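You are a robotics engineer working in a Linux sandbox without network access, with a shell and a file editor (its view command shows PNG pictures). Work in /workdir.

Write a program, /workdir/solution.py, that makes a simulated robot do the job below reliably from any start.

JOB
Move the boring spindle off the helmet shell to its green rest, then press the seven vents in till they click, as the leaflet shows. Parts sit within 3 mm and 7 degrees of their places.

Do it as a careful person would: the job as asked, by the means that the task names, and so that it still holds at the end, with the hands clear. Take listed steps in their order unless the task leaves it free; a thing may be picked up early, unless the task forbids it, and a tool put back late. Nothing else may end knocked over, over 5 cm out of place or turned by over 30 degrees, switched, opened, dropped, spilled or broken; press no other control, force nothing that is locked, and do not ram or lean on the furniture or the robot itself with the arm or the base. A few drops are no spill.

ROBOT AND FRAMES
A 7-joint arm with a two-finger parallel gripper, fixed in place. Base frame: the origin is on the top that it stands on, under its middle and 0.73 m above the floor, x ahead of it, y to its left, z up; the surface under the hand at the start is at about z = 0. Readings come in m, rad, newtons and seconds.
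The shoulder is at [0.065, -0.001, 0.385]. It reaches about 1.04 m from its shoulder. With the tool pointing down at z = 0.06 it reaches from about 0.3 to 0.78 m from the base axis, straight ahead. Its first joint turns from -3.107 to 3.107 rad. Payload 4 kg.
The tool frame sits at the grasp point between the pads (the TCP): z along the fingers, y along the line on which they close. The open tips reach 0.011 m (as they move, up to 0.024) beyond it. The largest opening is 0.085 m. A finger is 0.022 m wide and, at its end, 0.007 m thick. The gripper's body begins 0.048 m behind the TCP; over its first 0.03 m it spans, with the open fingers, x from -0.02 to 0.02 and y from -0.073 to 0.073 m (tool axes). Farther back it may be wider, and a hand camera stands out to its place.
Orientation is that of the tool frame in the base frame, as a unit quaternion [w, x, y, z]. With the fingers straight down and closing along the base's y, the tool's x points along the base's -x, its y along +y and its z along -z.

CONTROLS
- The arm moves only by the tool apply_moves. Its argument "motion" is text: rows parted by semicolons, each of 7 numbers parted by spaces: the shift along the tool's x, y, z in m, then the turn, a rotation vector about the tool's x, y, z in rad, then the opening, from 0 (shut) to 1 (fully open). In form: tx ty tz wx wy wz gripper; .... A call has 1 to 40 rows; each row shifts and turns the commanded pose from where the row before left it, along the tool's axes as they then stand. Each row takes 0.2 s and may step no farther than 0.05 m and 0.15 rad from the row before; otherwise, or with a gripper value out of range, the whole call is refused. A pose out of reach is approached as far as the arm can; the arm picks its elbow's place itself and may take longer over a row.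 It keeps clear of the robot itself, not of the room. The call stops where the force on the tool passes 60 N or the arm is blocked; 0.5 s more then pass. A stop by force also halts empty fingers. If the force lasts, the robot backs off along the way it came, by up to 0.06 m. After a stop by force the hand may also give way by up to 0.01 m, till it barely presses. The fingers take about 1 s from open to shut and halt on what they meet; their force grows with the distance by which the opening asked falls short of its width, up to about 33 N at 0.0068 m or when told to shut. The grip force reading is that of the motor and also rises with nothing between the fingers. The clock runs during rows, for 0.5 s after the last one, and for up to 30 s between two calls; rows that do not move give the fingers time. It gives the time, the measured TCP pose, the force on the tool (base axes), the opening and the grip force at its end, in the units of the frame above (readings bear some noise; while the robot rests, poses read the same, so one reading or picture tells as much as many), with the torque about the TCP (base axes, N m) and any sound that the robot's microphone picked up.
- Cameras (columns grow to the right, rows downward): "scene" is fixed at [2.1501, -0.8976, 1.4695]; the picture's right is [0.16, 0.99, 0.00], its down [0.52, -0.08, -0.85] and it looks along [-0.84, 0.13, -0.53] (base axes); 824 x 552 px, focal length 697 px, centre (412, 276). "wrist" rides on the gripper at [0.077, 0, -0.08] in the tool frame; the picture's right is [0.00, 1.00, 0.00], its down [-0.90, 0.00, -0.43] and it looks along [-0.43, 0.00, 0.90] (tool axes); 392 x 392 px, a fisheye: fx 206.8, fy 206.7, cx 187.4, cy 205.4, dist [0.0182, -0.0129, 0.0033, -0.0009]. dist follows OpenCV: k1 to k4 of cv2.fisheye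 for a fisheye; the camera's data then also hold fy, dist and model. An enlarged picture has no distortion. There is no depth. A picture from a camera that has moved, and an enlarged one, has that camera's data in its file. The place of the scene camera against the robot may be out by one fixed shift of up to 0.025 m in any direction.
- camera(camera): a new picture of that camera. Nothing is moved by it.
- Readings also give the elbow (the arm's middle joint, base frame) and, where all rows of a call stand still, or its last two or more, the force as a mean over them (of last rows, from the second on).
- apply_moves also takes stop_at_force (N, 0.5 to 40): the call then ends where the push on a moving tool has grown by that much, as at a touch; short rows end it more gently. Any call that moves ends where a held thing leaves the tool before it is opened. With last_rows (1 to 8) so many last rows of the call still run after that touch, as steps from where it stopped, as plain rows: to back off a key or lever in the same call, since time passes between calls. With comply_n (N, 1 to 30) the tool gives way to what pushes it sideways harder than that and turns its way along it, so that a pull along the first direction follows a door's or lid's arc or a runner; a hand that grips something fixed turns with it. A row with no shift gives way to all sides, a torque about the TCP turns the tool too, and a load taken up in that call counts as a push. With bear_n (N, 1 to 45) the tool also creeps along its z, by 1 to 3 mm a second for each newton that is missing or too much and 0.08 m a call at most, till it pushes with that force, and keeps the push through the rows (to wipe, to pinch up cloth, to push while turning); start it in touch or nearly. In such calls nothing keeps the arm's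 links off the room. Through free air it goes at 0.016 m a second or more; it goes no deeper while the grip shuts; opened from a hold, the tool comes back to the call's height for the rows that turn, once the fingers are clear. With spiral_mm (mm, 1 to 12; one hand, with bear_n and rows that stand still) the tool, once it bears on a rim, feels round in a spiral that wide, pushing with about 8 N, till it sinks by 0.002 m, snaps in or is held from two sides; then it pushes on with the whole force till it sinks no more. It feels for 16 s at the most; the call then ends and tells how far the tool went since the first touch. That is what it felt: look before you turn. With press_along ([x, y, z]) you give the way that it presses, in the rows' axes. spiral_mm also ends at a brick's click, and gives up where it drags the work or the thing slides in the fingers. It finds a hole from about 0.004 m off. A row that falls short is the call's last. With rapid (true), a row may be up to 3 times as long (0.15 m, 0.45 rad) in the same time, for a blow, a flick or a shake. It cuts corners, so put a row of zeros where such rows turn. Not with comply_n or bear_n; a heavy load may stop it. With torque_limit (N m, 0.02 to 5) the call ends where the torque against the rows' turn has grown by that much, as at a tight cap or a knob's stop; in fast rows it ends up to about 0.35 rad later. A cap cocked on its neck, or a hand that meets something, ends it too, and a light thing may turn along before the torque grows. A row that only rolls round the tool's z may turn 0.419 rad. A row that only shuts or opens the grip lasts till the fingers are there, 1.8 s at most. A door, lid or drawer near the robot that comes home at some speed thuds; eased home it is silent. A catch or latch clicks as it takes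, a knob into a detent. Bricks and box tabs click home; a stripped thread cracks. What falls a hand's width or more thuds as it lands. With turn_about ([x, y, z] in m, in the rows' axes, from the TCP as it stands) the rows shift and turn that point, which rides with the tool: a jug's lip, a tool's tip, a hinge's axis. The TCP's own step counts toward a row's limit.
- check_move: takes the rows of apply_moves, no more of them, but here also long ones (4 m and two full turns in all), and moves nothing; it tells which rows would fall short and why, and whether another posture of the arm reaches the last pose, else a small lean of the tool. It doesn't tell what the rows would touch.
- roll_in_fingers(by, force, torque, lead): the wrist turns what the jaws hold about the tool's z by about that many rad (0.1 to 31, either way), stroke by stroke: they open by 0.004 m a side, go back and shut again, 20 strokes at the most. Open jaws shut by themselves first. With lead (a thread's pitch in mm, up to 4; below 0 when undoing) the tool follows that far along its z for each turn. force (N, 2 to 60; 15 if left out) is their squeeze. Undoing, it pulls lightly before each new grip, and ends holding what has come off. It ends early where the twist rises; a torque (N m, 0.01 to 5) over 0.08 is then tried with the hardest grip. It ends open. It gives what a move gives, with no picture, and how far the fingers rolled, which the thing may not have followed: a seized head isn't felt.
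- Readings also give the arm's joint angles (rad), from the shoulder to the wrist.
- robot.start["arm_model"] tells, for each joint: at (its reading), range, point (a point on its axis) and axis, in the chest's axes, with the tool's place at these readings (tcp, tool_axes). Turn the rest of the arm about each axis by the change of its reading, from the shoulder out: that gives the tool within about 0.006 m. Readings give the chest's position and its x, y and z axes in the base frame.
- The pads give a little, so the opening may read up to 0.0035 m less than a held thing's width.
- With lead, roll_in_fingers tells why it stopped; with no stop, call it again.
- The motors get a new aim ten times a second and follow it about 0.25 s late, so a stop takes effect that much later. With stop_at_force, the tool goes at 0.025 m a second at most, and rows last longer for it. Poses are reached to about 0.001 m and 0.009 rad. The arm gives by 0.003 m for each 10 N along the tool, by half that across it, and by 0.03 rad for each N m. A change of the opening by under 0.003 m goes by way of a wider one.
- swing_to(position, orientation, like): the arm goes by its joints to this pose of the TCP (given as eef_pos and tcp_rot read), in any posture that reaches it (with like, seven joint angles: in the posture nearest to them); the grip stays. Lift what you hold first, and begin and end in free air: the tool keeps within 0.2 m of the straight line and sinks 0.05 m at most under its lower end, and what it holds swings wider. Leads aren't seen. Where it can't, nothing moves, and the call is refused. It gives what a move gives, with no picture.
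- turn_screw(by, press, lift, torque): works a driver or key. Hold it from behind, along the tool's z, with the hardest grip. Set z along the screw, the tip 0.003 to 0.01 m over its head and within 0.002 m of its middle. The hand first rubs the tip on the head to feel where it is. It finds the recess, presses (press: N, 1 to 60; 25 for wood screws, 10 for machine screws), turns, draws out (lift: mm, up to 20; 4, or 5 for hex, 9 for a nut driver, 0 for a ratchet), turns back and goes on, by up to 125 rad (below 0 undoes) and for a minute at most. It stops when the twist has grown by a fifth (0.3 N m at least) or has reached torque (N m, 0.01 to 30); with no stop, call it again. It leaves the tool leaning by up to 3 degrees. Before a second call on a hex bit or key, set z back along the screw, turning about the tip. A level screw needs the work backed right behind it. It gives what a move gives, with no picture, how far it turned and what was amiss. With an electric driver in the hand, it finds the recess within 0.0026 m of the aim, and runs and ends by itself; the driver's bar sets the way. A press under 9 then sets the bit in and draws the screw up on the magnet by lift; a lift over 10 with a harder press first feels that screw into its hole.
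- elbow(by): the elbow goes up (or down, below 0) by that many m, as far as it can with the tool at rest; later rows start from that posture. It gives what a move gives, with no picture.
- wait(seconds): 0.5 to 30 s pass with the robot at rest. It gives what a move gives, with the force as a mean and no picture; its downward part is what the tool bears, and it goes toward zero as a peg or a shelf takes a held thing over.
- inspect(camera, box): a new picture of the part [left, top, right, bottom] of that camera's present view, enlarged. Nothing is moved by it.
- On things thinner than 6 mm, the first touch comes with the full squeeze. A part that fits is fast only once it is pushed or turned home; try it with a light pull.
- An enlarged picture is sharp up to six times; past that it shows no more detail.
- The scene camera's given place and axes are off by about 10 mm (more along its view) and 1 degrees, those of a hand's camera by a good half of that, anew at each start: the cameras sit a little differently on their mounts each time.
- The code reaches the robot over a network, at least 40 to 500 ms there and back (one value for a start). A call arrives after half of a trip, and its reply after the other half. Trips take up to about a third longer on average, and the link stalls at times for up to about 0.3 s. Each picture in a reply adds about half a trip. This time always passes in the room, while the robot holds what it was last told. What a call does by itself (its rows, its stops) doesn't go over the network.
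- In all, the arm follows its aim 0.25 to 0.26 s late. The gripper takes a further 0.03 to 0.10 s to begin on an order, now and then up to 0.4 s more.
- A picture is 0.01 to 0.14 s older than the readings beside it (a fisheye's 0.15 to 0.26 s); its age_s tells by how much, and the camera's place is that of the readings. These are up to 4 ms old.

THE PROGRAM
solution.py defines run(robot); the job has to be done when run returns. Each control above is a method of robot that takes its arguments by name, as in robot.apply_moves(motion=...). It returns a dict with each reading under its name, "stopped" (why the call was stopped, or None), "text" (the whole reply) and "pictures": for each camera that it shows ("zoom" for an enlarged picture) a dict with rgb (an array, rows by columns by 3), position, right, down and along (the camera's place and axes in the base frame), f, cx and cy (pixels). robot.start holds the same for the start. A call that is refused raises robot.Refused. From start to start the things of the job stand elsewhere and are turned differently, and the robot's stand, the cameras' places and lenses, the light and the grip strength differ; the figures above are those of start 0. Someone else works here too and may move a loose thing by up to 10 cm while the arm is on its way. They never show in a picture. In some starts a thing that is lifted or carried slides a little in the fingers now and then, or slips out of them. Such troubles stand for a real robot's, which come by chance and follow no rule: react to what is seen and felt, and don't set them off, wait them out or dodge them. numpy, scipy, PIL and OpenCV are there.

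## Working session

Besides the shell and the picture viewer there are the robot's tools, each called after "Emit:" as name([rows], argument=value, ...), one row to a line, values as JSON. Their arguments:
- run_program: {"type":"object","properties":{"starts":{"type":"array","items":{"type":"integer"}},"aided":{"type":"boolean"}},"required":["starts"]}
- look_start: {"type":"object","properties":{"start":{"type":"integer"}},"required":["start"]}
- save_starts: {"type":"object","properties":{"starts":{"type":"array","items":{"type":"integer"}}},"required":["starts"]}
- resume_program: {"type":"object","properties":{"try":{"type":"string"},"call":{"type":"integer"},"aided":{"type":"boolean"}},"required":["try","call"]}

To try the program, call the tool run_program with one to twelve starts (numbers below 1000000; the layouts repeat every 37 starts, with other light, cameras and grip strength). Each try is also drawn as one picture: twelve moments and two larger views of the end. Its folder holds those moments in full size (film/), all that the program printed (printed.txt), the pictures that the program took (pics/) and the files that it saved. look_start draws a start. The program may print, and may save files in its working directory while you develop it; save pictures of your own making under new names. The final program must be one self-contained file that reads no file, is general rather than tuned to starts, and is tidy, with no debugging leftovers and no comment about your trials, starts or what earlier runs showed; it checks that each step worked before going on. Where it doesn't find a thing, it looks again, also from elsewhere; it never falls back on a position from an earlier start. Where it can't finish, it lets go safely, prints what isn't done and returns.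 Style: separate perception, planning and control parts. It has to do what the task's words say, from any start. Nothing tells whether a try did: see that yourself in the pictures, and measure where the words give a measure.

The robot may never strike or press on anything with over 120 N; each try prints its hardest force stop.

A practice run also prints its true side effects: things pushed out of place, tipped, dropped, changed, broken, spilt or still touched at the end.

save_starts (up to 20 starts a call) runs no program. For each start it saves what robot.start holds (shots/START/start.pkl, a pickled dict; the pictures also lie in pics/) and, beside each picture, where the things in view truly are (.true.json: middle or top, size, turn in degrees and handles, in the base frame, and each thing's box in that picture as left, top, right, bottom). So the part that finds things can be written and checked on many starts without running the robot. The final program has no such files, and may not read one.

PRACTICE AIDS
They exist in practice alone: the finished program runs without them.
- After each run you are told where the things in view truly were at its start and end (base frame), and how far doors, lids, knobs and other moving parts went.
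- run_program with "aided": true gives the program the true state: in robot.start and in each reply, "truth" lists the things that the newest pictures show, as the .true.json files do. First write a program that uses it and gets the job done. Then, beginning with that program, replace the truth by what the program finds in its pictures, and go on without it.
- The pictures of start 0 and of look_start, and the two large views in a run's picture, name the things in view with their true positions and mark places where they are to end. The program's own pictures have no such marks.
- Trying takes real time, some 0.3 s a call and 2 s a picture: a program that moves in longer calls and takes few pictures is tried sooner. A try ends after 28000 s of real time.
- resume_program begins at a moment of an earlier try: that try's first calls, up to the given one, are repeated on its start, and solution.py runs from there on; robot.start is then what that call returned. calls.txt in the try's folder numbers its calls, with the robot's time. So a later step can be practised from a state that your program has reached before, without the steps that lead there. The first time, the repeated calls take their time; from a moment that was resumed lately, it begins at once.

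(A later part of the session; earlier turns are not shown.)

```bash
cd /workdir && sed -n 1,300p src/40_job.py
```

```text
# ======================================================================================
# The job
# ======================================================================================

class Job:
    def __init__(self, robot):
        self.robot, self.arm = robot, Arm(robot)
        self.survey = self.world = self.rack_holes = None
        self.held = self.lost_at = None
        self.failed, self.unsettled = [], False
        self.chance = np.random.default_rng(0)
        self.left = ["spindle to its rest"] + [f"{collar.colour} vent" for collar in COLLARS]

    def do(self):
        self.attempt(self.locate_jig, 2)
        self.attempt(self.calibrate_camera, 3)
        self.attempt(self.park_spindle, 10)
        self.left.pop(0)
        self.attempt(self.note_vents, 3)
        for number in range(len(COLLARS)):
            seating, self.failed = seating_costs(self.world, self.survey.seat(number)), []
            self.attempt(lambda: self.fit_vent(number, seating), 30)
            self.world.seated.append(self.survey.seat(number))
            self.left.pop(0)

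    def attempt(self, step, times):
        """Repeat a step until it reports that it is done."""
        reason = "it did not work out"
        for _ in range(times):
            try:
                if step():
                    return
            except Setback as setback:
                log("SETBACK", setback)  #dbg
                reason = setback
                if self.held and not self.arm.holding:
                    self.note_loss()
        raise Setback(reason)

    def note_loss(self):
        """What was held has fallen: get the hand out of its way and let it come to rest."""
        arm = self.arm
        if isinstance(self.held, Spindle):
            self.world.spindle, self.unsettled = replace(self.held.out_of(arm.tool), score=0), True
        self.held, self.lost_at = None, arm.tool.p * [1, 1, 0]
        arm.line(arm.aim.shifted(0.05 * UP))
        arm.grip(WIDE)
        arm.pause(2)

    def check_grip(self):
        if self.held and not self.arm.holding:
            raise Setback("what was held slipped out of the fingers")

    def balls(self):
        """The hand and its load, in the tool frame."""
        load = spindle_balls(self.held) if isinstance(self.held, Spindle) else [(0, 0, PAD_TIP, 0.018)]
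        return np.r_[hand_balls(max(self.arm.opening, self.arm.width)), load]

    def travel(self, options):
        """Go to the entry of the first of the stations that can be reached, and return it."""
        arm = self.arm
        for station in islice(options, 8):
            now, before = arm.posture, arm.reply
            if np.abs(now - station.posture).max() < 0.25 and norm(arm.aim.p - station.entry.p) < 0.03:
                there = arm.line(station.entry)
            else:
                there = self.follow(plan_route(self.world, now, station.posture, self.balls(),
                                               bool(self.held), self.chance))
            self.check_grip()
            if arm.reply is not before and arm.reply["stopped"]:
                raise Setback("the arm was stopped on its way")
            if there and (np.allclose(station.pose.p, station.entry.p) or arm.can_reach(station.pose)):
                return station
        raise Setback("there was no free way to go")

    def follow(self, route):
        """Swing from posture to posture; whether the arm got to the last."""
        log("  route", route and len(route) - 1, route and self.held and np.round(self.world.jig.local(fingertips(tool_at(np.array(route)))), 2).tolist())  #dbg
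        for start, goal in zip(route, route[1:]):
            self.check_grip()
            if not self.arm.swing(start, goal):
                return False
        return bool(route)

    def view_from(self, eye, yaws, costs=0.0):
        """Put the camera at the eye, or failing that near it."""
        shifts = np.r_[[(0, 0, 0)], 0.06 * spokes(UP, 6), 0.13 * spokes(UP, 6), [0.06 * UP]]
        self.travel(vantages(self.world, self.arm.posture, eye + shifts, yaws,
                             costs + 25 * norm(shifts)[:, None]))

    def in_view(self, points):
        eye = self.arm.tool.out(CAMERA.p)
        return (self.world.in_sight(eye, points)
                & clear_of_hand(self.arm.tool, max(self.arm.opening, self.arm.width), points))

    # ---- finding the jig ----

    def locate_jig(self):
        pictures, arm = self.robot.start["pictures"], self.arm
        jig = find_jig(Picture(pictures["wrist"])) or find_jig(Picture(pictures["scene"]))
        for k in range(8):
            if jig:
                self.world = world_at_first(jig)
                self.view_from(jig.out([0.08, -0.03, 0.56] + 0.05 * min(k, 1) * spokes(UP, 8)[k]), circle(8))
            else:
                raised = arm.aim.shifted(UP * max(0.0, 0.52 - arm.aim.p[2]))
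                arm.line(Frame(raised.p, turn(UP * (1.2, 1.2, -2.4, -1.2, -1.2)[k % 5]) @ raised.R))
            seen = find_jig(arm.look())
            if seen and jig:
                self.survey = Survey(seen, np.zeros(6), np.zeros((len(MARKS), 2)))
                self.world = world_at_first(seen)
                return True
            jig = jig or seen or find_jig(arm.overview())
        raise Setback("the jig with the spindle and the rest was not found")

    def view_marks(self, eyes, usable):
        """Pictures of the usable marks from the eyes (jig frame), with the hand turned anew each time."""
        arm, views, used = self.arm, [], []
        marks = np.array([disc.centre for disc, _ in self.survey.discs()])
        groups = np.split(np.arange(len(marks)), np.cumsum([len(COLLARS) - 1, len(RACKS[0])]))
        for eye in eyes:
            yaws = circle(16)
            self.view_from(self.survey.jig.out(eye), yaws,
                           sum(4 * np.exp(-wrap(yaws - yaw) ** 2 / 0.8) for yaw in used))
            used.append(np.arctan2(-arm.aim.R[1, 0], -arm.aim.R[0, 0]))
            eye, unhidden = arm.tool.out(CAMERA.p), usable & self.in_view(marks + 0.012 * UP)
            for group in groups:
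                rays = unit(marks[group[unhidden[group]]] - eye)
                if len(rays):
                    half = angle(rays, rays.mean(0)).max() * 0.35 + 0.04
                    views.append((arm.zoom(eye + unit(rays.mean(0)) * 0.35, half).data, unhidden))
        return views

    def calibrate_camera(self):
        """Look at the jig from four sides and fit its place and the camera's mounting error."""
        self.arm.grip(FULL_OPENING)
        views = self.view_marks([(0.2, -0.06, 0.48), (0.02, -0.13, 0.48), (-0.17, -0.02, 0.48),
                                 (0.07, 0.1, 0.48)], True)
        keep("calib", (self.survey, views))  #dbg
        survey, misses = calibrate(self.survey, views, UNKNOWN)
        log("calibrated", survey.jig.p, np.degrees(np.arctan2(survey.jig.R[1, 0], survey.jig.R[0, 0])), survey.mount, survey.offsets.ravel(), len(misses), np.median(misses), np.mean(misses < 0.001))  #dbg
        log("collars", np.array([c.within(survey.jig).centre for c in survey.collars()[1:]]).ravel() * 1000, "truth", true_thing("spindle"))  #dbg
        if np.sum(misses < 0.001) < 14 or np.median(misses) > 0.001:
            self.locate_jig()
            raise Setback("the camera could not be calibrated on the jig")
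        self.survey, self.world = survey, world_at_first(survey.jig)
        self.arm.mount = survey.mount + CLOSE_UP
        self.rack_holes = np.array([disc.centre for disc, radius in survey.discs()
                                    if radius == RACK_HOLE_RADIUS])
        return True

    def resurvey(self):
        """Sight the open collars and the rest anew, in case the jig has been nudged."""
        usable = np.array([radius != RACK_HOLE_RADIUS for _, radius in self.survey.discs()])
        usable[:max(0, len(self.world.seated) - 1)] = False
        views = self.view_marks([(0.13, -0.08, 0.46), (0.1, 0.03, 0.48)], usable)
        survey, misses = calibrate(self.survey, views, NUDGED)
        log("resurvey", (survey.numbers() - self.survey.numbers())[:3] * 1000, misses * 1000)  #dbg
        if np.median(misses) < 0.002:
            self.survey = survey

    # ---- the spindle ----

    def park_spindle(self):
        """One round of getting the spindle onto its rest; whether it stands there."""
        arm, world = self.arm, self.world
        if not self.held:
            if not world.spindle.score:
                world.spindle = self.find_spindle()
            if self.unsettled:
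                self.resurvey()
                self.note_vents()
                self.unsettled = False
            if stands_on(world.spindle, self.survey.rest()):
                return True
            self.pick_spindle()
        self.lift_spindle()
        options = rest_stations(world, arm.posture, self.held, self.survey.rest())
        if options:
            self.travel(options)
            self.seat_spindle()
        else:
            self.lay_spindle_down()
        return False

    def find_spindle(self):
        """Look from several sides, first where it was last, till the spindle's pose is sure."""
        arm, cap, eyes, views = self.arm, self.world.spindle.cap, [], []
        for _ in range(8):
            height = max(0.2, 0.44 - cap[2])
            self.travel(vantages_round(self.world, arm.posture, cap, height, eyes[-3:]))
            eyes.append(arm.tool.out(CAMERA.p))
            seen = find_cap(arm.look(), cap, self.survey.jig)
            if seen is None:
                seen = find_cap(arm.overview(), cap, self.survey.jig)
                anywhere = self.survey.jig.out([*self.chance.uniform(-0.2, 0.2, 2), 0])
                cap = anywhere if seen is None else seen
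                continue
            cap = seen
            view = CapView(arm.zoom(cap, 0.15), cap)
            if view.shows_cap:
                views.append(view)
            for count in range(min(len(views), 3), 1, -1):
                spindle = fit_spindle(views[-count:])
                log("spindle", round(spindle.score, 2), spindle.out(0.061 * UP), np.degrees(angle(spindle.R[:, 2], UP)), spindle.R[:, 2], true_thing("spindle"))  #dbg
                if spindle.score > SURE:
                    return spindle
        raise Setback("the spindle was not found")

    def confirm_spindle(self):
        """Check in a picture from close by that the spindle is where it is thought to be."""
        spindle = self.world.spindle
        seen = settle_spindle([CapView(self.arm.zoom(spindle.centre, 0.09), spindle.centre)], [spindle])
        log("confirm spindle", seen.score, seen.cap - spindle.cap, np.degrees(angle(seen.R[:, 2], spindle.R[:, 2])))  #dbg
        if not (seen.score > LIKELY and norm(seen.cap - spindle.cap) < 0.006):
            self.world.spindle = replace(spindle, score=0)
            raise Setback("the spindle has moved")

    def pick_spindle(self):
        arm, world, spindle = self.arm, self.world, self.world.spindle
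        holds = resting_costs(world, self.survey.rest())
        station = self.travel(spindle_stations(world, arm.posture, spindle, holds, self.failed))
        arm.grip(station.opening)
        log("pick spindle", station.cost, spindle.within(station.pose).p, spindle.within(station.pose).R[:, 2], station.opening)  #dbg
        self.confirm_spindle()
        if arm.line(station.pose, stop_at_force=6):
            arm.grip(0)
        if not (arm.holding and 0.034 < arm.width < 0.049):
            self.failed.append(station.pose)
            world.spindle = replace(spindle, score=0)
            arm.grip(station.opening)
            arm.line(station.entry)
            raise Setback("the grip on the spindle failed")
        self.held, world.spindle = spindle.within(station.pose), None

    def look_at_held_spindle(self):
        """Measure how the spindle sits in the fingers, and return where it is."""
        arm = self.arm
        self.check_grip()
        picture = arm.zoom(arm.tool.out(self.held.out(0.09 * UP)), 0.08)
        self.check_grip()
        seen = spindle_in_hand(picture, arm.tool, self.held)
        log("spindle in hand", round(seen.score, 2), seen.p * 1000, np.degrees(np.arcsin(seen.R[:2, 2])), "centre", seen.out_of(arm.tool).out(0.061 * UP), np.degrees(angle(seen.out_of(arm.tool).R[:, 2], UP)), true_thing("spindle"), arm.reply["ft_torque"])  #dbg
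        if seen.score > LIKELY:
            self.held = seen
        return self.held.out_of(arm.tool)

    def lift_spindle(self):
        """Lift the spindle till a picture shows that it hangs clear of everything."""
        arm = self.arm

        def shift():
            balls = self.balls()
            return way_out(self.world, np.c_[arm.tool.out(balls[:, :3]), balls[:, 3]])

        for _ in range(4):
            if shift().any():
                arm.line(arm.aim.shifted(shift() + 0.008 * UP), 0.008, stop_at_force=16)
            self.look_at_held_spindle()
            if not shift().any():
                return
        self.failed.append(arm.aim)
        self.release_spindle()
        raise Setback("the spindle could not be lifted clear")

    def seat_spindle(self):
        """Lower the bit into the rest's hole, and let go once the flange is seen to be down."""
        arm, rest = self.arm, self.survey.rest()
        spindle = self.look_at_held_spindle()
        for offset in np.r_[[(0, 0, 0)], 0.002 * spokes(UP, 5)]:
            for _ in range(4):
                upright = Frame(rest + offset, turn_onto(spindle.R[:, 2], UP) @ spindle.R)
                goal, before = tool_holding(self.held, upright), self.held
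                if not arm.line(goal.shifted(UP * (SPINDLE_BIT + 0.01)), 0.01):
                    raise Setback("the spindle could not be brought over its rest")
                spindle = self.look_at_held_spindle()
                if norm(self.held.p - before.p) < 0.0015:
                    break
            arm.line(goal.shifted(-0.012 * UP), 0.003, stop_at_force=7)
            if stands_on(self.look_at_held_spindle(), rest):
                return self.release_spindle()
            arm.line(arm.aim.shifted(UP * (SPINDLE_BIT + 0.01)), 0.005)
            spindle = self.look_at_held_spindle()
        raise Setback("the spindle did not enter its rest")

    def lay_spindle_down(self):
        arm = self.arm
        holds = resting_costs(self.world, self.survey.rest())
        station = self.travel(lay_down_stations(self.world, arm.posture, self.held, holds))
        arm.line(station.pose.shifted(-0.025 * UP), 0.003, stop_at_force=8)
        self.check_grip()
        self.release_spindle()

    def release_spindle(self):
        arm = self.arm
        self.world.spindle, self.held = self.held.out_of(arm.tool), None
        arm.grip(0.062)
        arm.line(arm.aim.backed(0.07), 0.012)
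        self.confirm_spindle()
```

```bash
cd /workdir && sed -n 300,570p src/40_job.py
```

```text
    # ---- finding vents ----

    def scan(self, picture, cells):
        """Note the vents that the picture shows at the cells, and return them."""
        found = []
        for vent in find_vents(picture, cells, self.rack_holes):
            if vent.score < SURE and picture.pixel_size(vent.centre) > 0.00045:
                vent = fit_vent(self.arm.zoom(vent.centre, 0.03), vent.centre, ALL_AXES, 0.005)
            plain = vent.colour in ("red", "blue") and vent.score > LIKELY
            log("  saw", vent.colour, round(vent.score, 2), vent.centre, vent.axis, true_error(vent))  #dbg
            if (plain or vent.colour and vent.score > SURE) and all(
                    norm(vent.centre - other.centre) > 0.018 for other in found + self.world.seated):
                found.append(self.world.settled(vent, picture.camera.p))
        self.world.loose = found + [old for old in self.world.loose
                                    if all(norm(old.centre - new.centre) > 0.018 for new in found)]
        return found

    def note_vents(self):
        self.arm.grip(WIDE)
        self.search(lambda: len(self.world.loose) >= len(COLLARS), self.survey.jig.p, 1)
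        return True

    def search(self, enough, near, rounds):
        """Look the table over, starting near a point, until `enough` is found."""
        arm, world = self.arm, self.world
        for k in range(rounds):
            cells = world.cells(steps(-0.58, 0.58, 0.02), steps(-0.34, 0.36, 0.02))
            if k == 0:
                cells = cells[np.all(np.abs(world.jig.local(cells)) < (0.43, 0.29, 0.05), 1)]
            visited = []
            for _ in range(12):
                cells = self.scan_from_here(cells, near, enough)
                if enough():
                    return
                weights = 1 / (1 + (norm(cells - near) / 0.25) ** 4)
                options = search_stations(world, arm.posture, cells, weights, visited)
                if not options:
                    break
                visited.append(self.travel(options).pose.out(CAMERA.p))

    def scan_from_here(self, cells, near, enough):
        """Scan the cells that are in good view, tile by tile; returns the others."""
        eye = self.arm.tool.out(CAMERA.p)
        good = self.in_view(cells) & (angle(eye - cells, UP) < 0.7) & (norm(eye - cells) < 0.56)
        unseen, least = np.ones(len(cells), bool), min(6, max(1, good.sum() // 2))
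        while not enough():
            points = cells[good & unseen]
            counts = (norm(points[:, None] - points) < 0.1).sum(1)
            if not len(points) or counts.max() < least:
                break
            picture = self.arm.zoom(points[np.argmax(counts / (1 + norm(points - near)))], 0.115)
            shown = good & picture.shows(cells, 0.016)
            if not (shown & unseen).any():
                break
            log("  tile", cells[shown].mean(0), (shown & unseen).sum(), "of", unseen.sum())  #dbg
            self.scan(picture, cells[shown])
            unseen &= ~shown
        return cells[unseen]

    # ---- handling vents ----

    def fit_vent(self, number, seating):
        """One round of getting a vent into its seat; whether it is in."""
        if self.unsettled:
            self.resurvey()
            self.unsettled = False
        seat = self.survey.seat(number)
        if not self.held:
            self.pick(*self.choose(seat.colour, seating), seating)
        if insertable(self.held) and seat_stations(self.world, None, self.held, seat):
            return self.insert(seat)
        self.put_down(seating)
        return False

    def choose(self, colour, seating):
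        """The vent of that colour that is best to grip, and the ways to grip it."""
        arm, world = self.arm, self.world

        def known():
            return [vent for vent in world.loose if vent.colour == colour]

        if not known():
            self.search(known, self.survey.jig.p if self.lost_at is None else self.lost_at, 3)
        if not known():
            raise DeadEnd(f"no {colour} vent was found")
        for anyhow in (False, True):
            choices = [(vent, grasp_stations(world, arm.posture, vent, seating, self.failed, anyhow))
                       for vent in known()]
            choices = [choice for choice in choices if choice[1]]
            if choices:
                return min(choices, key=lambda choice: choice[1][0].cost)
        vent = known()[-1]
        self.travel(vantages_round(world, arm.posture, vent.centre, 0.22, [arm.tool.out(CAMERA.p)]))
        self.look_again(vent)
        raise Setback(f"the {colour} vent lies where it cannot be gripped")

    def pick(self, vent, options, seating):
        arm, world = self.arm, self.world
        for fresh in (False, True, True, True):
            seen_from = arm.aim
            station = self.travel(options)
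            log("pick", vent.colour, vent.centre, vent.axis, "cost", station.cost, "held", vent.within(station.pose).centre, vent.within(station.pose).axis, station.opening, "J", world.jig.local(vent.centre))  #dbg
            arm.grip(station.opening)
            if fresh and norm(seen_from.p - station.entry.p) < 0.04:
                break
            self.failed.append(station.pose)
            vent = self.look_again(vent)
            self.failed.pop()
            options = grasp_stations(world, arm.posture, vent, seating, self.failed, True)
        arm.line(station.pose, 0.005, stop_at_force=7)
        if norm(arm.tool.p - station.pose.p) < 0.005:
            arm.grip(0)
        if not (arm.holding and arm.width < 0.031):
            self.failed.append(station.pose)
            arm.grip(station.opening)
            arm.line(station.entry)
            raise Setback("the grip on the vent failed")
        self.held = vent.within(arm.aim)
        world.loose.remove(vent)
        lifted = arm.aim.shifted(0.011 * UP)
        arm.path([(lifted, 0.006), (lifted.backed(0.018), 0.01)])
        self.look_in_hand()

    def look_again(self, vent):
        """The vent as it now lies, seen from close by."""
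        world = self.world
        cells = world.cells(*(steps(v - 0.04, v + 0.04, 0.01) for v in world.jig.local(vent.centre)[:2]))
        world.loose.remove(vent)
        picture = self.arm.zoom(vent.centre, 0.05)
        found = [seen for seen in self.scan(picture, cells[picture.shows(cells, 0.01)])
                 if seen.colour == vent.colour]
        if not found:
            self.lost_at = vent.centre
            raise Setback("the vent has been moved")
        return min(found, key=lambda seen: norm(seen.centre - vent.centre))

    def look_in_hand(self, play=0.003):
        """Measure how the vent sits in the fingers; whether that is about as it was thought to."""
        arm, before = self.arm, self.held
        self.check_grip()
        picture = arm.zoom(arm.tool.out(before.centre), 0.024)
        self.check_grip()
        seen = vent_in_hand(picture, arm.tool, before)
        log("in hand", round(seen.score, 2), seen.centre, seen.axis, "expected", self.held.centre, self.held.axis, true_error(seen.out_of(arm.tool), arm.tool))  #dbg
        if seen.score > (LIKELY + SURE) / 2:
            self.held = seen
        return norm(before.centre - self.held.centre) < play and angle(before.axis, self.held.axis) < 0.15

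    def insert(self, seat):
        """Bring the held vent to its hole, push it home and let go; whether it is in."""
        arm = self.arm
        self.travel(sheltered_stations(self.world, arm.posture, self.held, seat))
        if not self.look_in_hand():
            return False
        goal = tool_for(self.held, seat, arm.aim.R)

        def over(gap):
            return goal.shifted(gap * seat.axis)

        def short(pose):
            return (pose.p - goal.p) @ seat.axis

        def push(depth, force):
            arm.line(arm.aim.shifted(-(short(arm.aim) + depth) * seat.axis), 0.001, stop_at_force=force)
            log("pushed", short(arm.tool), arm.heard)  #dbg

        def stuck():
            return arm.holding and not arm.clicked

        arm.heard = ""
        arm.path([(over(HOVER), 0.035), (over(STEM_LENGTH + 0.005), 0.016),
                  (over(STEM_LENGTH - 0.002), 0.0025)])
        log("mouth", (arm.tool.p - goal.p) @ axes_along(seat.axis) * 1000, arm.reply["contact_force"])  #dbg
        if stuck():
            arm.line(goal, 0.0015, stop_at_force=7)
        if stuck() and short(arm.tool) > STEM_LENGTH - 0.0015:
            arm.feel_in(-seat.axis, 12)
        if arm.holding:
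            push(0.008, 18)
        if stuck() and short(arm.tool) < STEM_LENGTH / 2:
            push(0.016, 12)
        if stuck() and short(arm.tool) > STEM_LENGTH / 2:
            arm.line(over(0.03), 0.005)
            if arm.holding:
                self.unsettled = True
                raise Setback("the vent did not enter its hole")
        if arm.holding:
            arm.line(arm.tool)
            arm.grip(0.036)
        self.held = None
        arm.line(over(0.05))
        arm.grip(WIDE)
        return self.check_seat(seat)

    def check_seat(self, seat):
        """Whether the vent is home; one that stands proud is pressed with the fingertips."""
        arm = self.arm
        for _ in range(3):
            seen = fit_vent(arm.zoom(seat.centre, 0.03), seat.centre, [seat.axis], 0.008)
            proud = (seen.centre - seat.centre) @ seat.axis
            log("SEAT", round(seen.score, 2), seen.colour, (seen.centre - seat.centre) @ self.survey.jig.R * 1000, "proud", proud, "tilt", np.degrees(angle(seen.axis, seat.axis)), seen.within(self.survey.jig).centre, seen.within(self.survey.jig).axis, arm.heard[:8], true_error(seat, self.survey.jig))  #dbg
            if not arm.clicked and (seen.score < LIKELY or seen.colour != seat.colour):
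                self.lost_at = seat.centre * [1, 1, 0]
                return False
            if arm.clicked and (proud < 0.004 or seen.score < LIKELY):
                return True
            self.press(seat)
        return proud < 0.002

    def press(self, seat):
        arm = self.arm
        arm.grip(0)
        tips = [Part(FINGERS_ALONG * (PAD_TIP + HEAD_HALF), -FINGERS_ALONG)]
        for lean in (0.35, -0.35):
            axis = np.array([np.sin(lean), 0, -np.cos(lean)])
            tips.append(Part(PAD_CORNERS[int(lean < 0)] - axis * HEAD_HALF, axis))
        station = self.travel(option for tip in tips
                              for option in seat_stations(self.world, arm.posture, tip, seat)[:3])
        arm.line(station.pose.shifted(-0.009 * seat.axis), 0.0015, stop_at_force=24)
        arm.line(station.entry.shifted(0.015 * seat.axis))
        arm.grip(WIDE)

    def put_down(self, seating):
        """Stand or lay the held vent in a free place, to grip it anew."""
        arm = self.arm
        station = self.travel(put_down_stations(self.world, arm.posture, self.held, seating))
        target = self.held.out_of(station.pose)
        log("put down", target.centre, target.axis)  #dbg
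        if not self.look_in_hand(0.008):
            return
        goal = tool_for(self.held, target, arm.aim.R)
        arm.line(goal.shifted(0.006 * UP), 0.008)
        arm.line(goal.shifted(-0.003 * UP), 0.001, stop_at_force=3)
        arm.grip(WIDE)
        self.held = None
        self.world.loose.append(target)
        arm.line(arm.aim.backed(0.055), 0.012)

    def withdraw(self):
        """Put whatever is held down, in a free place if there is one, and lift the hand clear."""
        arm = self.arm

        def let_go():
            if isinstance(self.held, Spindle):
                self.lift_spindle()
                self.lay_spindle_down()
            elif self.held:
                self.put_down(np.zeros(len(LEANS)))
            return not self.held

        try:
            self.attempt(let_go, 3)
        except Setback:
            arm.line(arm.aim.shifted(-arm.aim.p[2] * UP), 0.01, stop_at_force=5)
            arm.grip(arm.width + 0.015)
        arm.line(arm.aim.shifted(0.06 * UP), stop_at_force=10)


def run(robot):
    job = Job(robot)
    try:
        job.do()
        print("Done: the spindle is on its rest and the seven vents have clicked in.")
    except (Setback, DeadEnd, robot.Refused) as trouble:
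        print(f"Stopped, as {trouble}. Not done: {', '.join(job.left)}.")
    try:
        job.withdraw()
    except robot.Refused as trouble:
        print(f"The hand is not clear, as {trouble}.")
```

```bash
cd /workdir && cat src/12_vent.py; cat tools/ed.py tools/build.py
```

```text
def hidden_by_cylinder(points, eye, radius, low, high):
    """Whether a cylinder on the z axis lies between the points and the eye."""
    ray = eye - points
    rise = np.where(np.abs(ray[:, 2]) < 1e-9, 1e-9, ray[:, 2])
    t0, t1 = np.sort([(low - points[:, 2]) / rise, (high - points[:, 2]) / rise], axis=0)
    t0 = np.maximum(t0, 0)
    t = np.clip(-dot(points[:, :2], ray[:, :2]) / (dot(ray[:, :2], ray[:, :2]) + 1e-12), t0, t1)
    return (t1 > t0) & (norm(points[:, :2] + ray[:, :2] * t[:, None]) < radius)


def vent_outline():
    """Points on the vent's circular edges in its own frame: their tangents, the normals of
    the two faces that meet there, and how clearly each edge shows."""
    profile = np.r_[[(0, VENT_PROFILE[0, 1])], VENT_PROFILE, [(0, HEAD_HALF)]]
    faces = unit(np.diff(profile, axis=0))[:, ::-1] * [1, -1]
    edges = [(*corner, faces[i], faces[i + 1], 1.0) for i, corner in enumerate(VENT_PROFILE)]
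    edges[2] = (*VENT_PROFILE[2], faces[3], faces[3], 0.3)
    edges += [(r, HEAD_HALF, faces[-1], faces[-1], 1.0) for r in VENT_TARGET_RINGS]
    parts = []
    for r, h, face_a, face_b, weight in edges:
        out = spokes(UP, int(r * 5000))
        parts.append((out * r + UP * h, np.cross(UP, out), out * face_a[0] + UP * face_a[1],
                      out * face_b[0] + UP * face_b[1], np.full(len(out), weight)))
    return [np.concatenate(column) for column in zip(*parts)]


VENT_OUTLINE = vent_outline()


class Vent(Part):
    def moved(self, change):
        return replace(self.shifted(change[:3]), axis=turn(change[3:]) @ self.axis)

    def edges(self, eye):
        """Points, tangents and weights of the edges that are seen from the eye."""
        frame = Frame(self.centre, axes_along(self.axis))
        eye = frame.local(eye)
        points, tangents, face_a, face_b, weights = VENT_OUTLINE
        sight = unit(eye - points)
        seen = np.maximum(dot(sight, face_a), dot(sight, face_b)) > 0.03
        points, tangents, weights = points[seen], tangents[seen], weights[seen]
        for (radius, low), (_, high) in (VENT_PROFILE[1:3], VENT_PROFILE[3:5]):
            if norm(eye[:2]) > 2 * radius:
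                graze = np.arccos(radius / norm(eye[:2]))
                for bearing in np.arctan2(eye[1], eye[0]) + np.array([graze, -graze]):
                    side = grid([radius * np.cos(bearing)], [radius * np.sin(bearing)],
                                np.linspace(low, high, 10)[1:-1])
                    points, tangents = np.r_[points, side], np.r_[tangents, np.tile(UP, (8, 1))]
                    weights = np.r_[weights, np.ones(8)]
        on_stem = (norm(points[:, :2]) < STEM_RADIUS + 1e-4) & (points[:, 2] < 0)
        seen = ~(on_stem & hidden_by_cylinder(points, eye, HEAD_RADIUS, 1e-4 - HEAD_HALF, 0.005))
        seen &= ~hidden_by_cylinder(points, eye, STEM_RADIUS - 2e-4, VENT_PROFILE[1, 1], -HEAD_HALF)
        return frame.out(points[seen]), tangents[seen] @ frame.R.T, weights[seen]


class EdgeMap:
    """The strength and direction of the colour edges of a patch."""

    def __init__(self, patch, blur, spread):
        self.patch = patch
        image = cv2.GaussianBlur(np.log(patch.rgb + 30), (0, 0), blur)
        gx, gy = (cv2.Sobel(image, cv2.CV_32F, *order, scale=0.125) for order in ((1, 0), (0, 1)))
        tensor = np.dstack([dot(gx, gx) - dot(gy, gy), 2 * dot(gx, gy), dot(gx, gx) + dot(gy, gy)])
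        self.tensor = cv2.GaussianBlur(tensor, (0, 0), 0.5)
        floor = max(0.02 ** 2, 4 * np.median(self.tensor[..., 2]))
        self.direction = cv2.GaussianBlur(self.tensor[..., :2] / (self.tensor[..., 2:] + floor),
                                          (0, 0), spread)

    def outline(self, thing):
        """A thing's edges in the patch: points, pixels, normals, doubled normals, weights."""
        points, tangents, weights = thing.edges(self.patch.camera.p)
        pixels = self.patch.project(points)
        along = self.patch.project(points + tangents * 1e-4) - pixels
        normals = unit(along)[:, ::-1] * [1, -1]
        doubled = np.c_[normals[:, 0] ** 2 - normals[:, 1] ** 2, 2 * normals[:, 0] * normals[:, 1]]
        weights = weights * norm(along)
        return points, pixels, normals, doubled, weights / weights.sum()

    def score(self, thing):
        """From 0 (chance) to 1: how well the picture's edges follow the thing's, in the
        direction in which they do so least."""
        _, pixels, normals, doubled, weights = self.outline(thing)
        support = sum(sample(self.direction[..., k], pixels) * doubled[:, k] for k in (0, 1))
        shares = weights[:, None] * (normals @ spokes(UP, 12)[:6, :2].T) ** 4
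        return float(np.min(support @ shares / (shares.sum(0) + 1e-9)))

    def slide(self, vent, reach):
        """The vent shifted across the view, by `reach` at most, to where it fits best."""
        _, pixels, _, doubled, weights = self.outline(vent)
        step = self.patch.pixel_size(vent.centre)
        n = int(reach / step)
        pixels = np.round(pixels).astype(int)
        low, size = pixels.min(0), np.ptp(pixels, axis=0) + 1
        template = np.zeros((size[1], size[0], 2), np.float32)
        np.add.at(template, tuple((pixels - low).T[::-1]), doubled * weights[:, None])
        window = cv2.warpAffine(self.direction, np.c_[np.eye(2), n - low], size + 2 * n)
        _, score, _, peak = cv2.minMaxLoc(cv2.matchTemplate(window, template, cv2.TM_CCORR))
        shift = self.patch.camera.R[:, :2] @ (np.array(peak) - n) * step
        return replace(vent, centre=vent.centre + shift, score=score)

    def enclosure(self, step):
        """For each pixel, how fully edges surround it at about a vent's radius."""
        strength = np.sqrt(np.maximum(self.tensor[..., 2], 0))
        floor = max(0.012, 2.5 * np.median(strength))
        n, sides = int(0.017 / step), []
        for dx, dy, _ in spokes(UP, 12):
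            energy = (self.tensor @ np.float32([dx * dx - dy * dy, 2 * dx * dy, 1])) / 2
            ray = np.zeros((2 * n + 1, 2 * n + 1), np.uint8)
            for distance in np.arange(0.0085 / step, n):
                ray[round(n + dy * distance), round(n + dx * distance)] = 1
            sides.append(cv2.dilate(energy / (energy + floor ** 2), ray, borderValue=0))
        return cv2.GaussianBlur(np.sort(sides, axis=0)[:4].mean(0), (0, 0), 0.0015 / step)

    def pull(self, thing, reach, ways):
        """For each point on a thing's edges: how far off the nearest edge of the picture is
        (in pixels), how clear that is, and how far each way of moving the thing takes it there."""
        points, pixels, normals, doubled, weights = self.outline(thing)
        offsets = np.linspace(-reach, reach, 21)
        line = pixels[:, None] + normals[:, None] * offsets[:, None]
        strength = sum(sample(self.tensor[..., k], line) * doubled[:, k, None] for k in (0, 1))
        strength = np.sqrt(np.maximum(strength, 0))
        peaks = (strength[:, 1:-1] >= strength[:, :-2]) & (strength[:, 1:-1] > strength[:, 2:])
        merit = peaks * np.sqrt(strength[:, 1:-1]) * np.exp(-(offsets[1:-1] / reach) ** 2)
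        best, rows = merit.argmax(1) + 1, np.arange(len(pixels))
        before, top, after = (strength[rows, best + k] for k in (-1, 0, 1))
        found = peaks[rows, best - 1]
        bend = np.where(found, 2 * top - before - after, 1) + 1e-9
        moves = [way[:3] + np.cross(way[3:], points - thing.centre) for way in ways]
        slopes = [dot(self.patch.project(points + move * 1e-3) - pixels, normals) * 1e3
                  for move in moves]
        return (offsets[best] + 0.05 * reach * (after - before) / bend,
                weights * found * top ** 2 / (top ** 2 + 0.015 ** 2), np.transpose(slopes))


def settle(maps, thing, reaches, ways):
    """Draw a thing's edges onto the nearest ones of the edge maps. `ways` are the small shifts
    and turns that it may make, `reaches` how many pixels to look, round by round."""
    for reach in reaches:
        pulls = [edges.pull(thing, reach, ways) for edges in maps]
        miss, weights, slopes = map(np.concatenate, zip(*pulls))
        change = np.zeros(len(ways))
        for _ in range(4):
            trust = weights / (1 + ((miss - slopes @ change) / (0.3 * reach)) ** 2)
            normal = slopes.T @ (slopes * trust[:, None]) + 0.002 * np.eye(len(ways))
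            change = np.linalg.solve(normal, slopes.T @ (miss * trust))
        thing = thing.moved(change @ ways)
    return replace(thing, score=np.mean([edges.score(thing) for edges in maps]))


def best_of(things):
    return max(things, key=lambda thing: thing.score)


def fit_vent(picture, point, axes, reach):
    """The vent that fits the picture best, within `reach` of the point, starting from these axes."""
    coarse = EdgeMap(picture.patch(point, 0.0005, reach + 0.024), 0.8, 0.9)
    rivals = []
    for vent in sorted((coarse.slide(Vent(point, axis), reach) for axis in axes),
                       key=lambda v: -v.score):
        if len(rivals) < 5 and all(angle(vent.axis, other.axis) > 0.3 for other in rivals):
            rivals.append(vent)
    step = np.clip(0.7 * picture.pixel_size(point), 0.00015, 0.0004)
    reaches = np.array([1.2, 1.0, 0.8, 0.6, 0.5, 0.4, 0.4]) * 1e-3 / step
    best = best_of(settle([EdgeMap(picture.patch(vent.centre, step, 0.025), 1.0, 0.6)], vent,
                          reaches, np.diag([0.001] * 3 + [0.1] * 3)) for vent in rivals)
    return replace(best, colour=vent_colour(picture, best))


def vent_colour(picture, vent):
    sight = unit(vent.centre - picture.camera.p)
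    rings = np.multiply.outer(steps(0.003, 0.009, 0.002), spokes(sight, 16))
    rgb = picture.balanced(picture.colours(vent.centre + rings))
    shares = {colour: has_colour(rgb, colour).mean() for colour in ("white", "yellow", "blue", "red")}
    colour = max(shares, key=shares.get)
    return colour if shares[colour] > 0.5 else ""


ALL_AXES = directions(8)
SURE, LIKELY = 0.5, 0.3


def vent_in_hand(picture, tool, held):
    """How the vent sits in the fingers (tool frame), having slid or swung from `held`."""
    expected = held.out_of(tool)
    ways = np.zeros((4, 6))
    ways[:3, :3], ways[3, 3:] = 0.001 * tool.R.T, 0.1 * tool.R[:, 1]
    near = settle([EdgeMap(picture.patch(expected.centre, 0.00015, 0.025), 1.0, 0.6)], expected,
                  [10, 8, 7, 5, 4, 3, 3, 3], ways)
    swung = turn_about(tool.R[:, 1], steps(-0.3, 0.3, 0.15)) @ expected.axis
    seen = best_of([near, fit_vent(picture, expected.centre, swung, 0.004)])
    if seen.score < SURE:
        seen = best_of([seen, fit_vent(picture, expected.centre, ALL_AXES @ tool.R.T, 0.012)])
    return replace(seen.within(tool), colour=held.colour)


def find_vents(picture, cells, holes):
    """What may be vents at the cells (places where a vent's head could be), best first.
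    Empty rack holes, which look much like a stem, are left out."""
    step, middle = 0.0008, cells.mean(0)
    patch = picture.patch(middle, step, norm(cells - middle).max() + 0.04)
    enclosure = EdgeMap(patch, 0.8, 0.9).enclosure(step)
    peaks = np.argwhere((enclosure == maximum_filter(enclosure, 25)) & (enclosure > 0.6))
    inside, outside = (np.median(picture.colours(holes[:, None] + r * spokes(UP, 12)).max(-1), 1)
                       for r in (0.005, 0.016))
    empty = patch.project(holes[inside < 0.55 * outside])
    cell_pixels, found = patch.project(cells), []
    for row, column in sorted(peaks.tolist(), key=lambda peak: -enclosure[tuple(peak)]):
        offsets = norm(cell_pixels - (column, row)) * step
        heights = cells[offsets < offsets.min() + 0.008, 2]
        heights = heights[np.unique(heights.round(2), return_index=True)[1]]
        points = [patch.on_plane((column, row), height) for height in heights]
        points = [p for p in points if norm(cells - p).min() < 0.02 and picture.shows(p, 0.012)]
        if points and len(found) < 8:
            vent = best_of(fit_vent(picture, point, ALL_AXES, 0.007) for point in points)
            hole = vent.colour == "white" and any(norm(empty - patch.project(vent.centre)) < 0.012 / step)
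            if vent.colour and vent.score > LIKELY and not hole:
                found.append(vent)
    return sorted(found, key=lambda v: -v.score)


import re
def sub(path, old, new, count=1):
    s=open(path).read()
    assert s.count(old)>=1, (path, old)
    assert count!=1 or s.count(old)==1, (path, old, s.count(old))
    open(path,'w').write(s.replace(old,new))
def between(path, a, b, new):
    s=open(path).read(); i=s.index(a); j=s.index(b,i) if b else len(s)
    open(path,'w').write(s[:i]+new+s[j:])
import glob,sys,re
s=''.join(open(f).read() for f in sorted(glob.glob('/workdir/src/*.py')))
if len(sys.argv)>1 and sys.argv[1]=='final':
    s=''.join(l for l in s.splitlines(True) if not l.rstrip().endswith('#dbg'))
else:
    s+='''

import pickle, time
np.set_printoptions(precision=4, suppress=True, linewidth=200)
def log(*a):
    with open("log.txt", "a") as f: print(*a, file=f)
    if str(a[0]).startswith(("SETBACK", "calibrated", "resurvey", "put down")): print(*[str(x)[:70] for x in a[:3]], flush=True)
def keep(name, x): pickle.dump((x[0].jig.p, x[0].jig.R, x[1]), open(name + ".pkl", "wb"))
TRUTH = {"all": []}
class Spy:
    def __init__(self, robot): self.__dict__["r"] = robot
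    def __getattr__(self, name):
        f = getattr(self.r, name)
        if not callable(f) or name == "Refused": return f
        def call(**k):
            reply = f(**k)
            if reply.get("truth") and name in ("camera", "inspect"): TRUTH["all"] = reply["truth"]
            if "heard" in reply["text"] and name == "wait": log("   heard while waiting", reply["text"].partition("heard")[2][:30])
            return reply
        return call
def true_thing(name): return [(t["centre"], t["yaw"], t["tilt"]) for t in TRUTH["all"] if name in t["name"]]
def true_error(vent, frame=None):
    best = None
    for t in TRUTH["all"]:
        if t["name"].endswith(" vent"):
            a, y = np.radians(t["tilt"]), np.radians(t["yaw"])
            axis = np.array([np.sin(a) * np.cos(y), np.sin(a) * np.sin(y), np.cos(a)])
            d = vent.centre - 0.0045 * vent.axis - np.array(t["centre"])
            if best is None or norm(d) < best[0]: best = (norm(d), d if frame is None else d @ frame.R, t, axis)
    if best is None: return ""
    return f"| true {best[2]['name'][:3]} err {np.round(best[1] * 1000, 1)} tilt {best[2]['tilt']} (mine {np.degrees(angle(vent.axis, UP)):.0f}) yaw {best[2]['yaw']}"
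plain_run = run
def run(robot):
    plain_run(Spy(robot))
'''
    if len(sys.argv)>1: s+=open(sys.argv[1]).read()
open('/workdir/solution.py','w').write(s); print(len(s.splitlines()),'lines')
```

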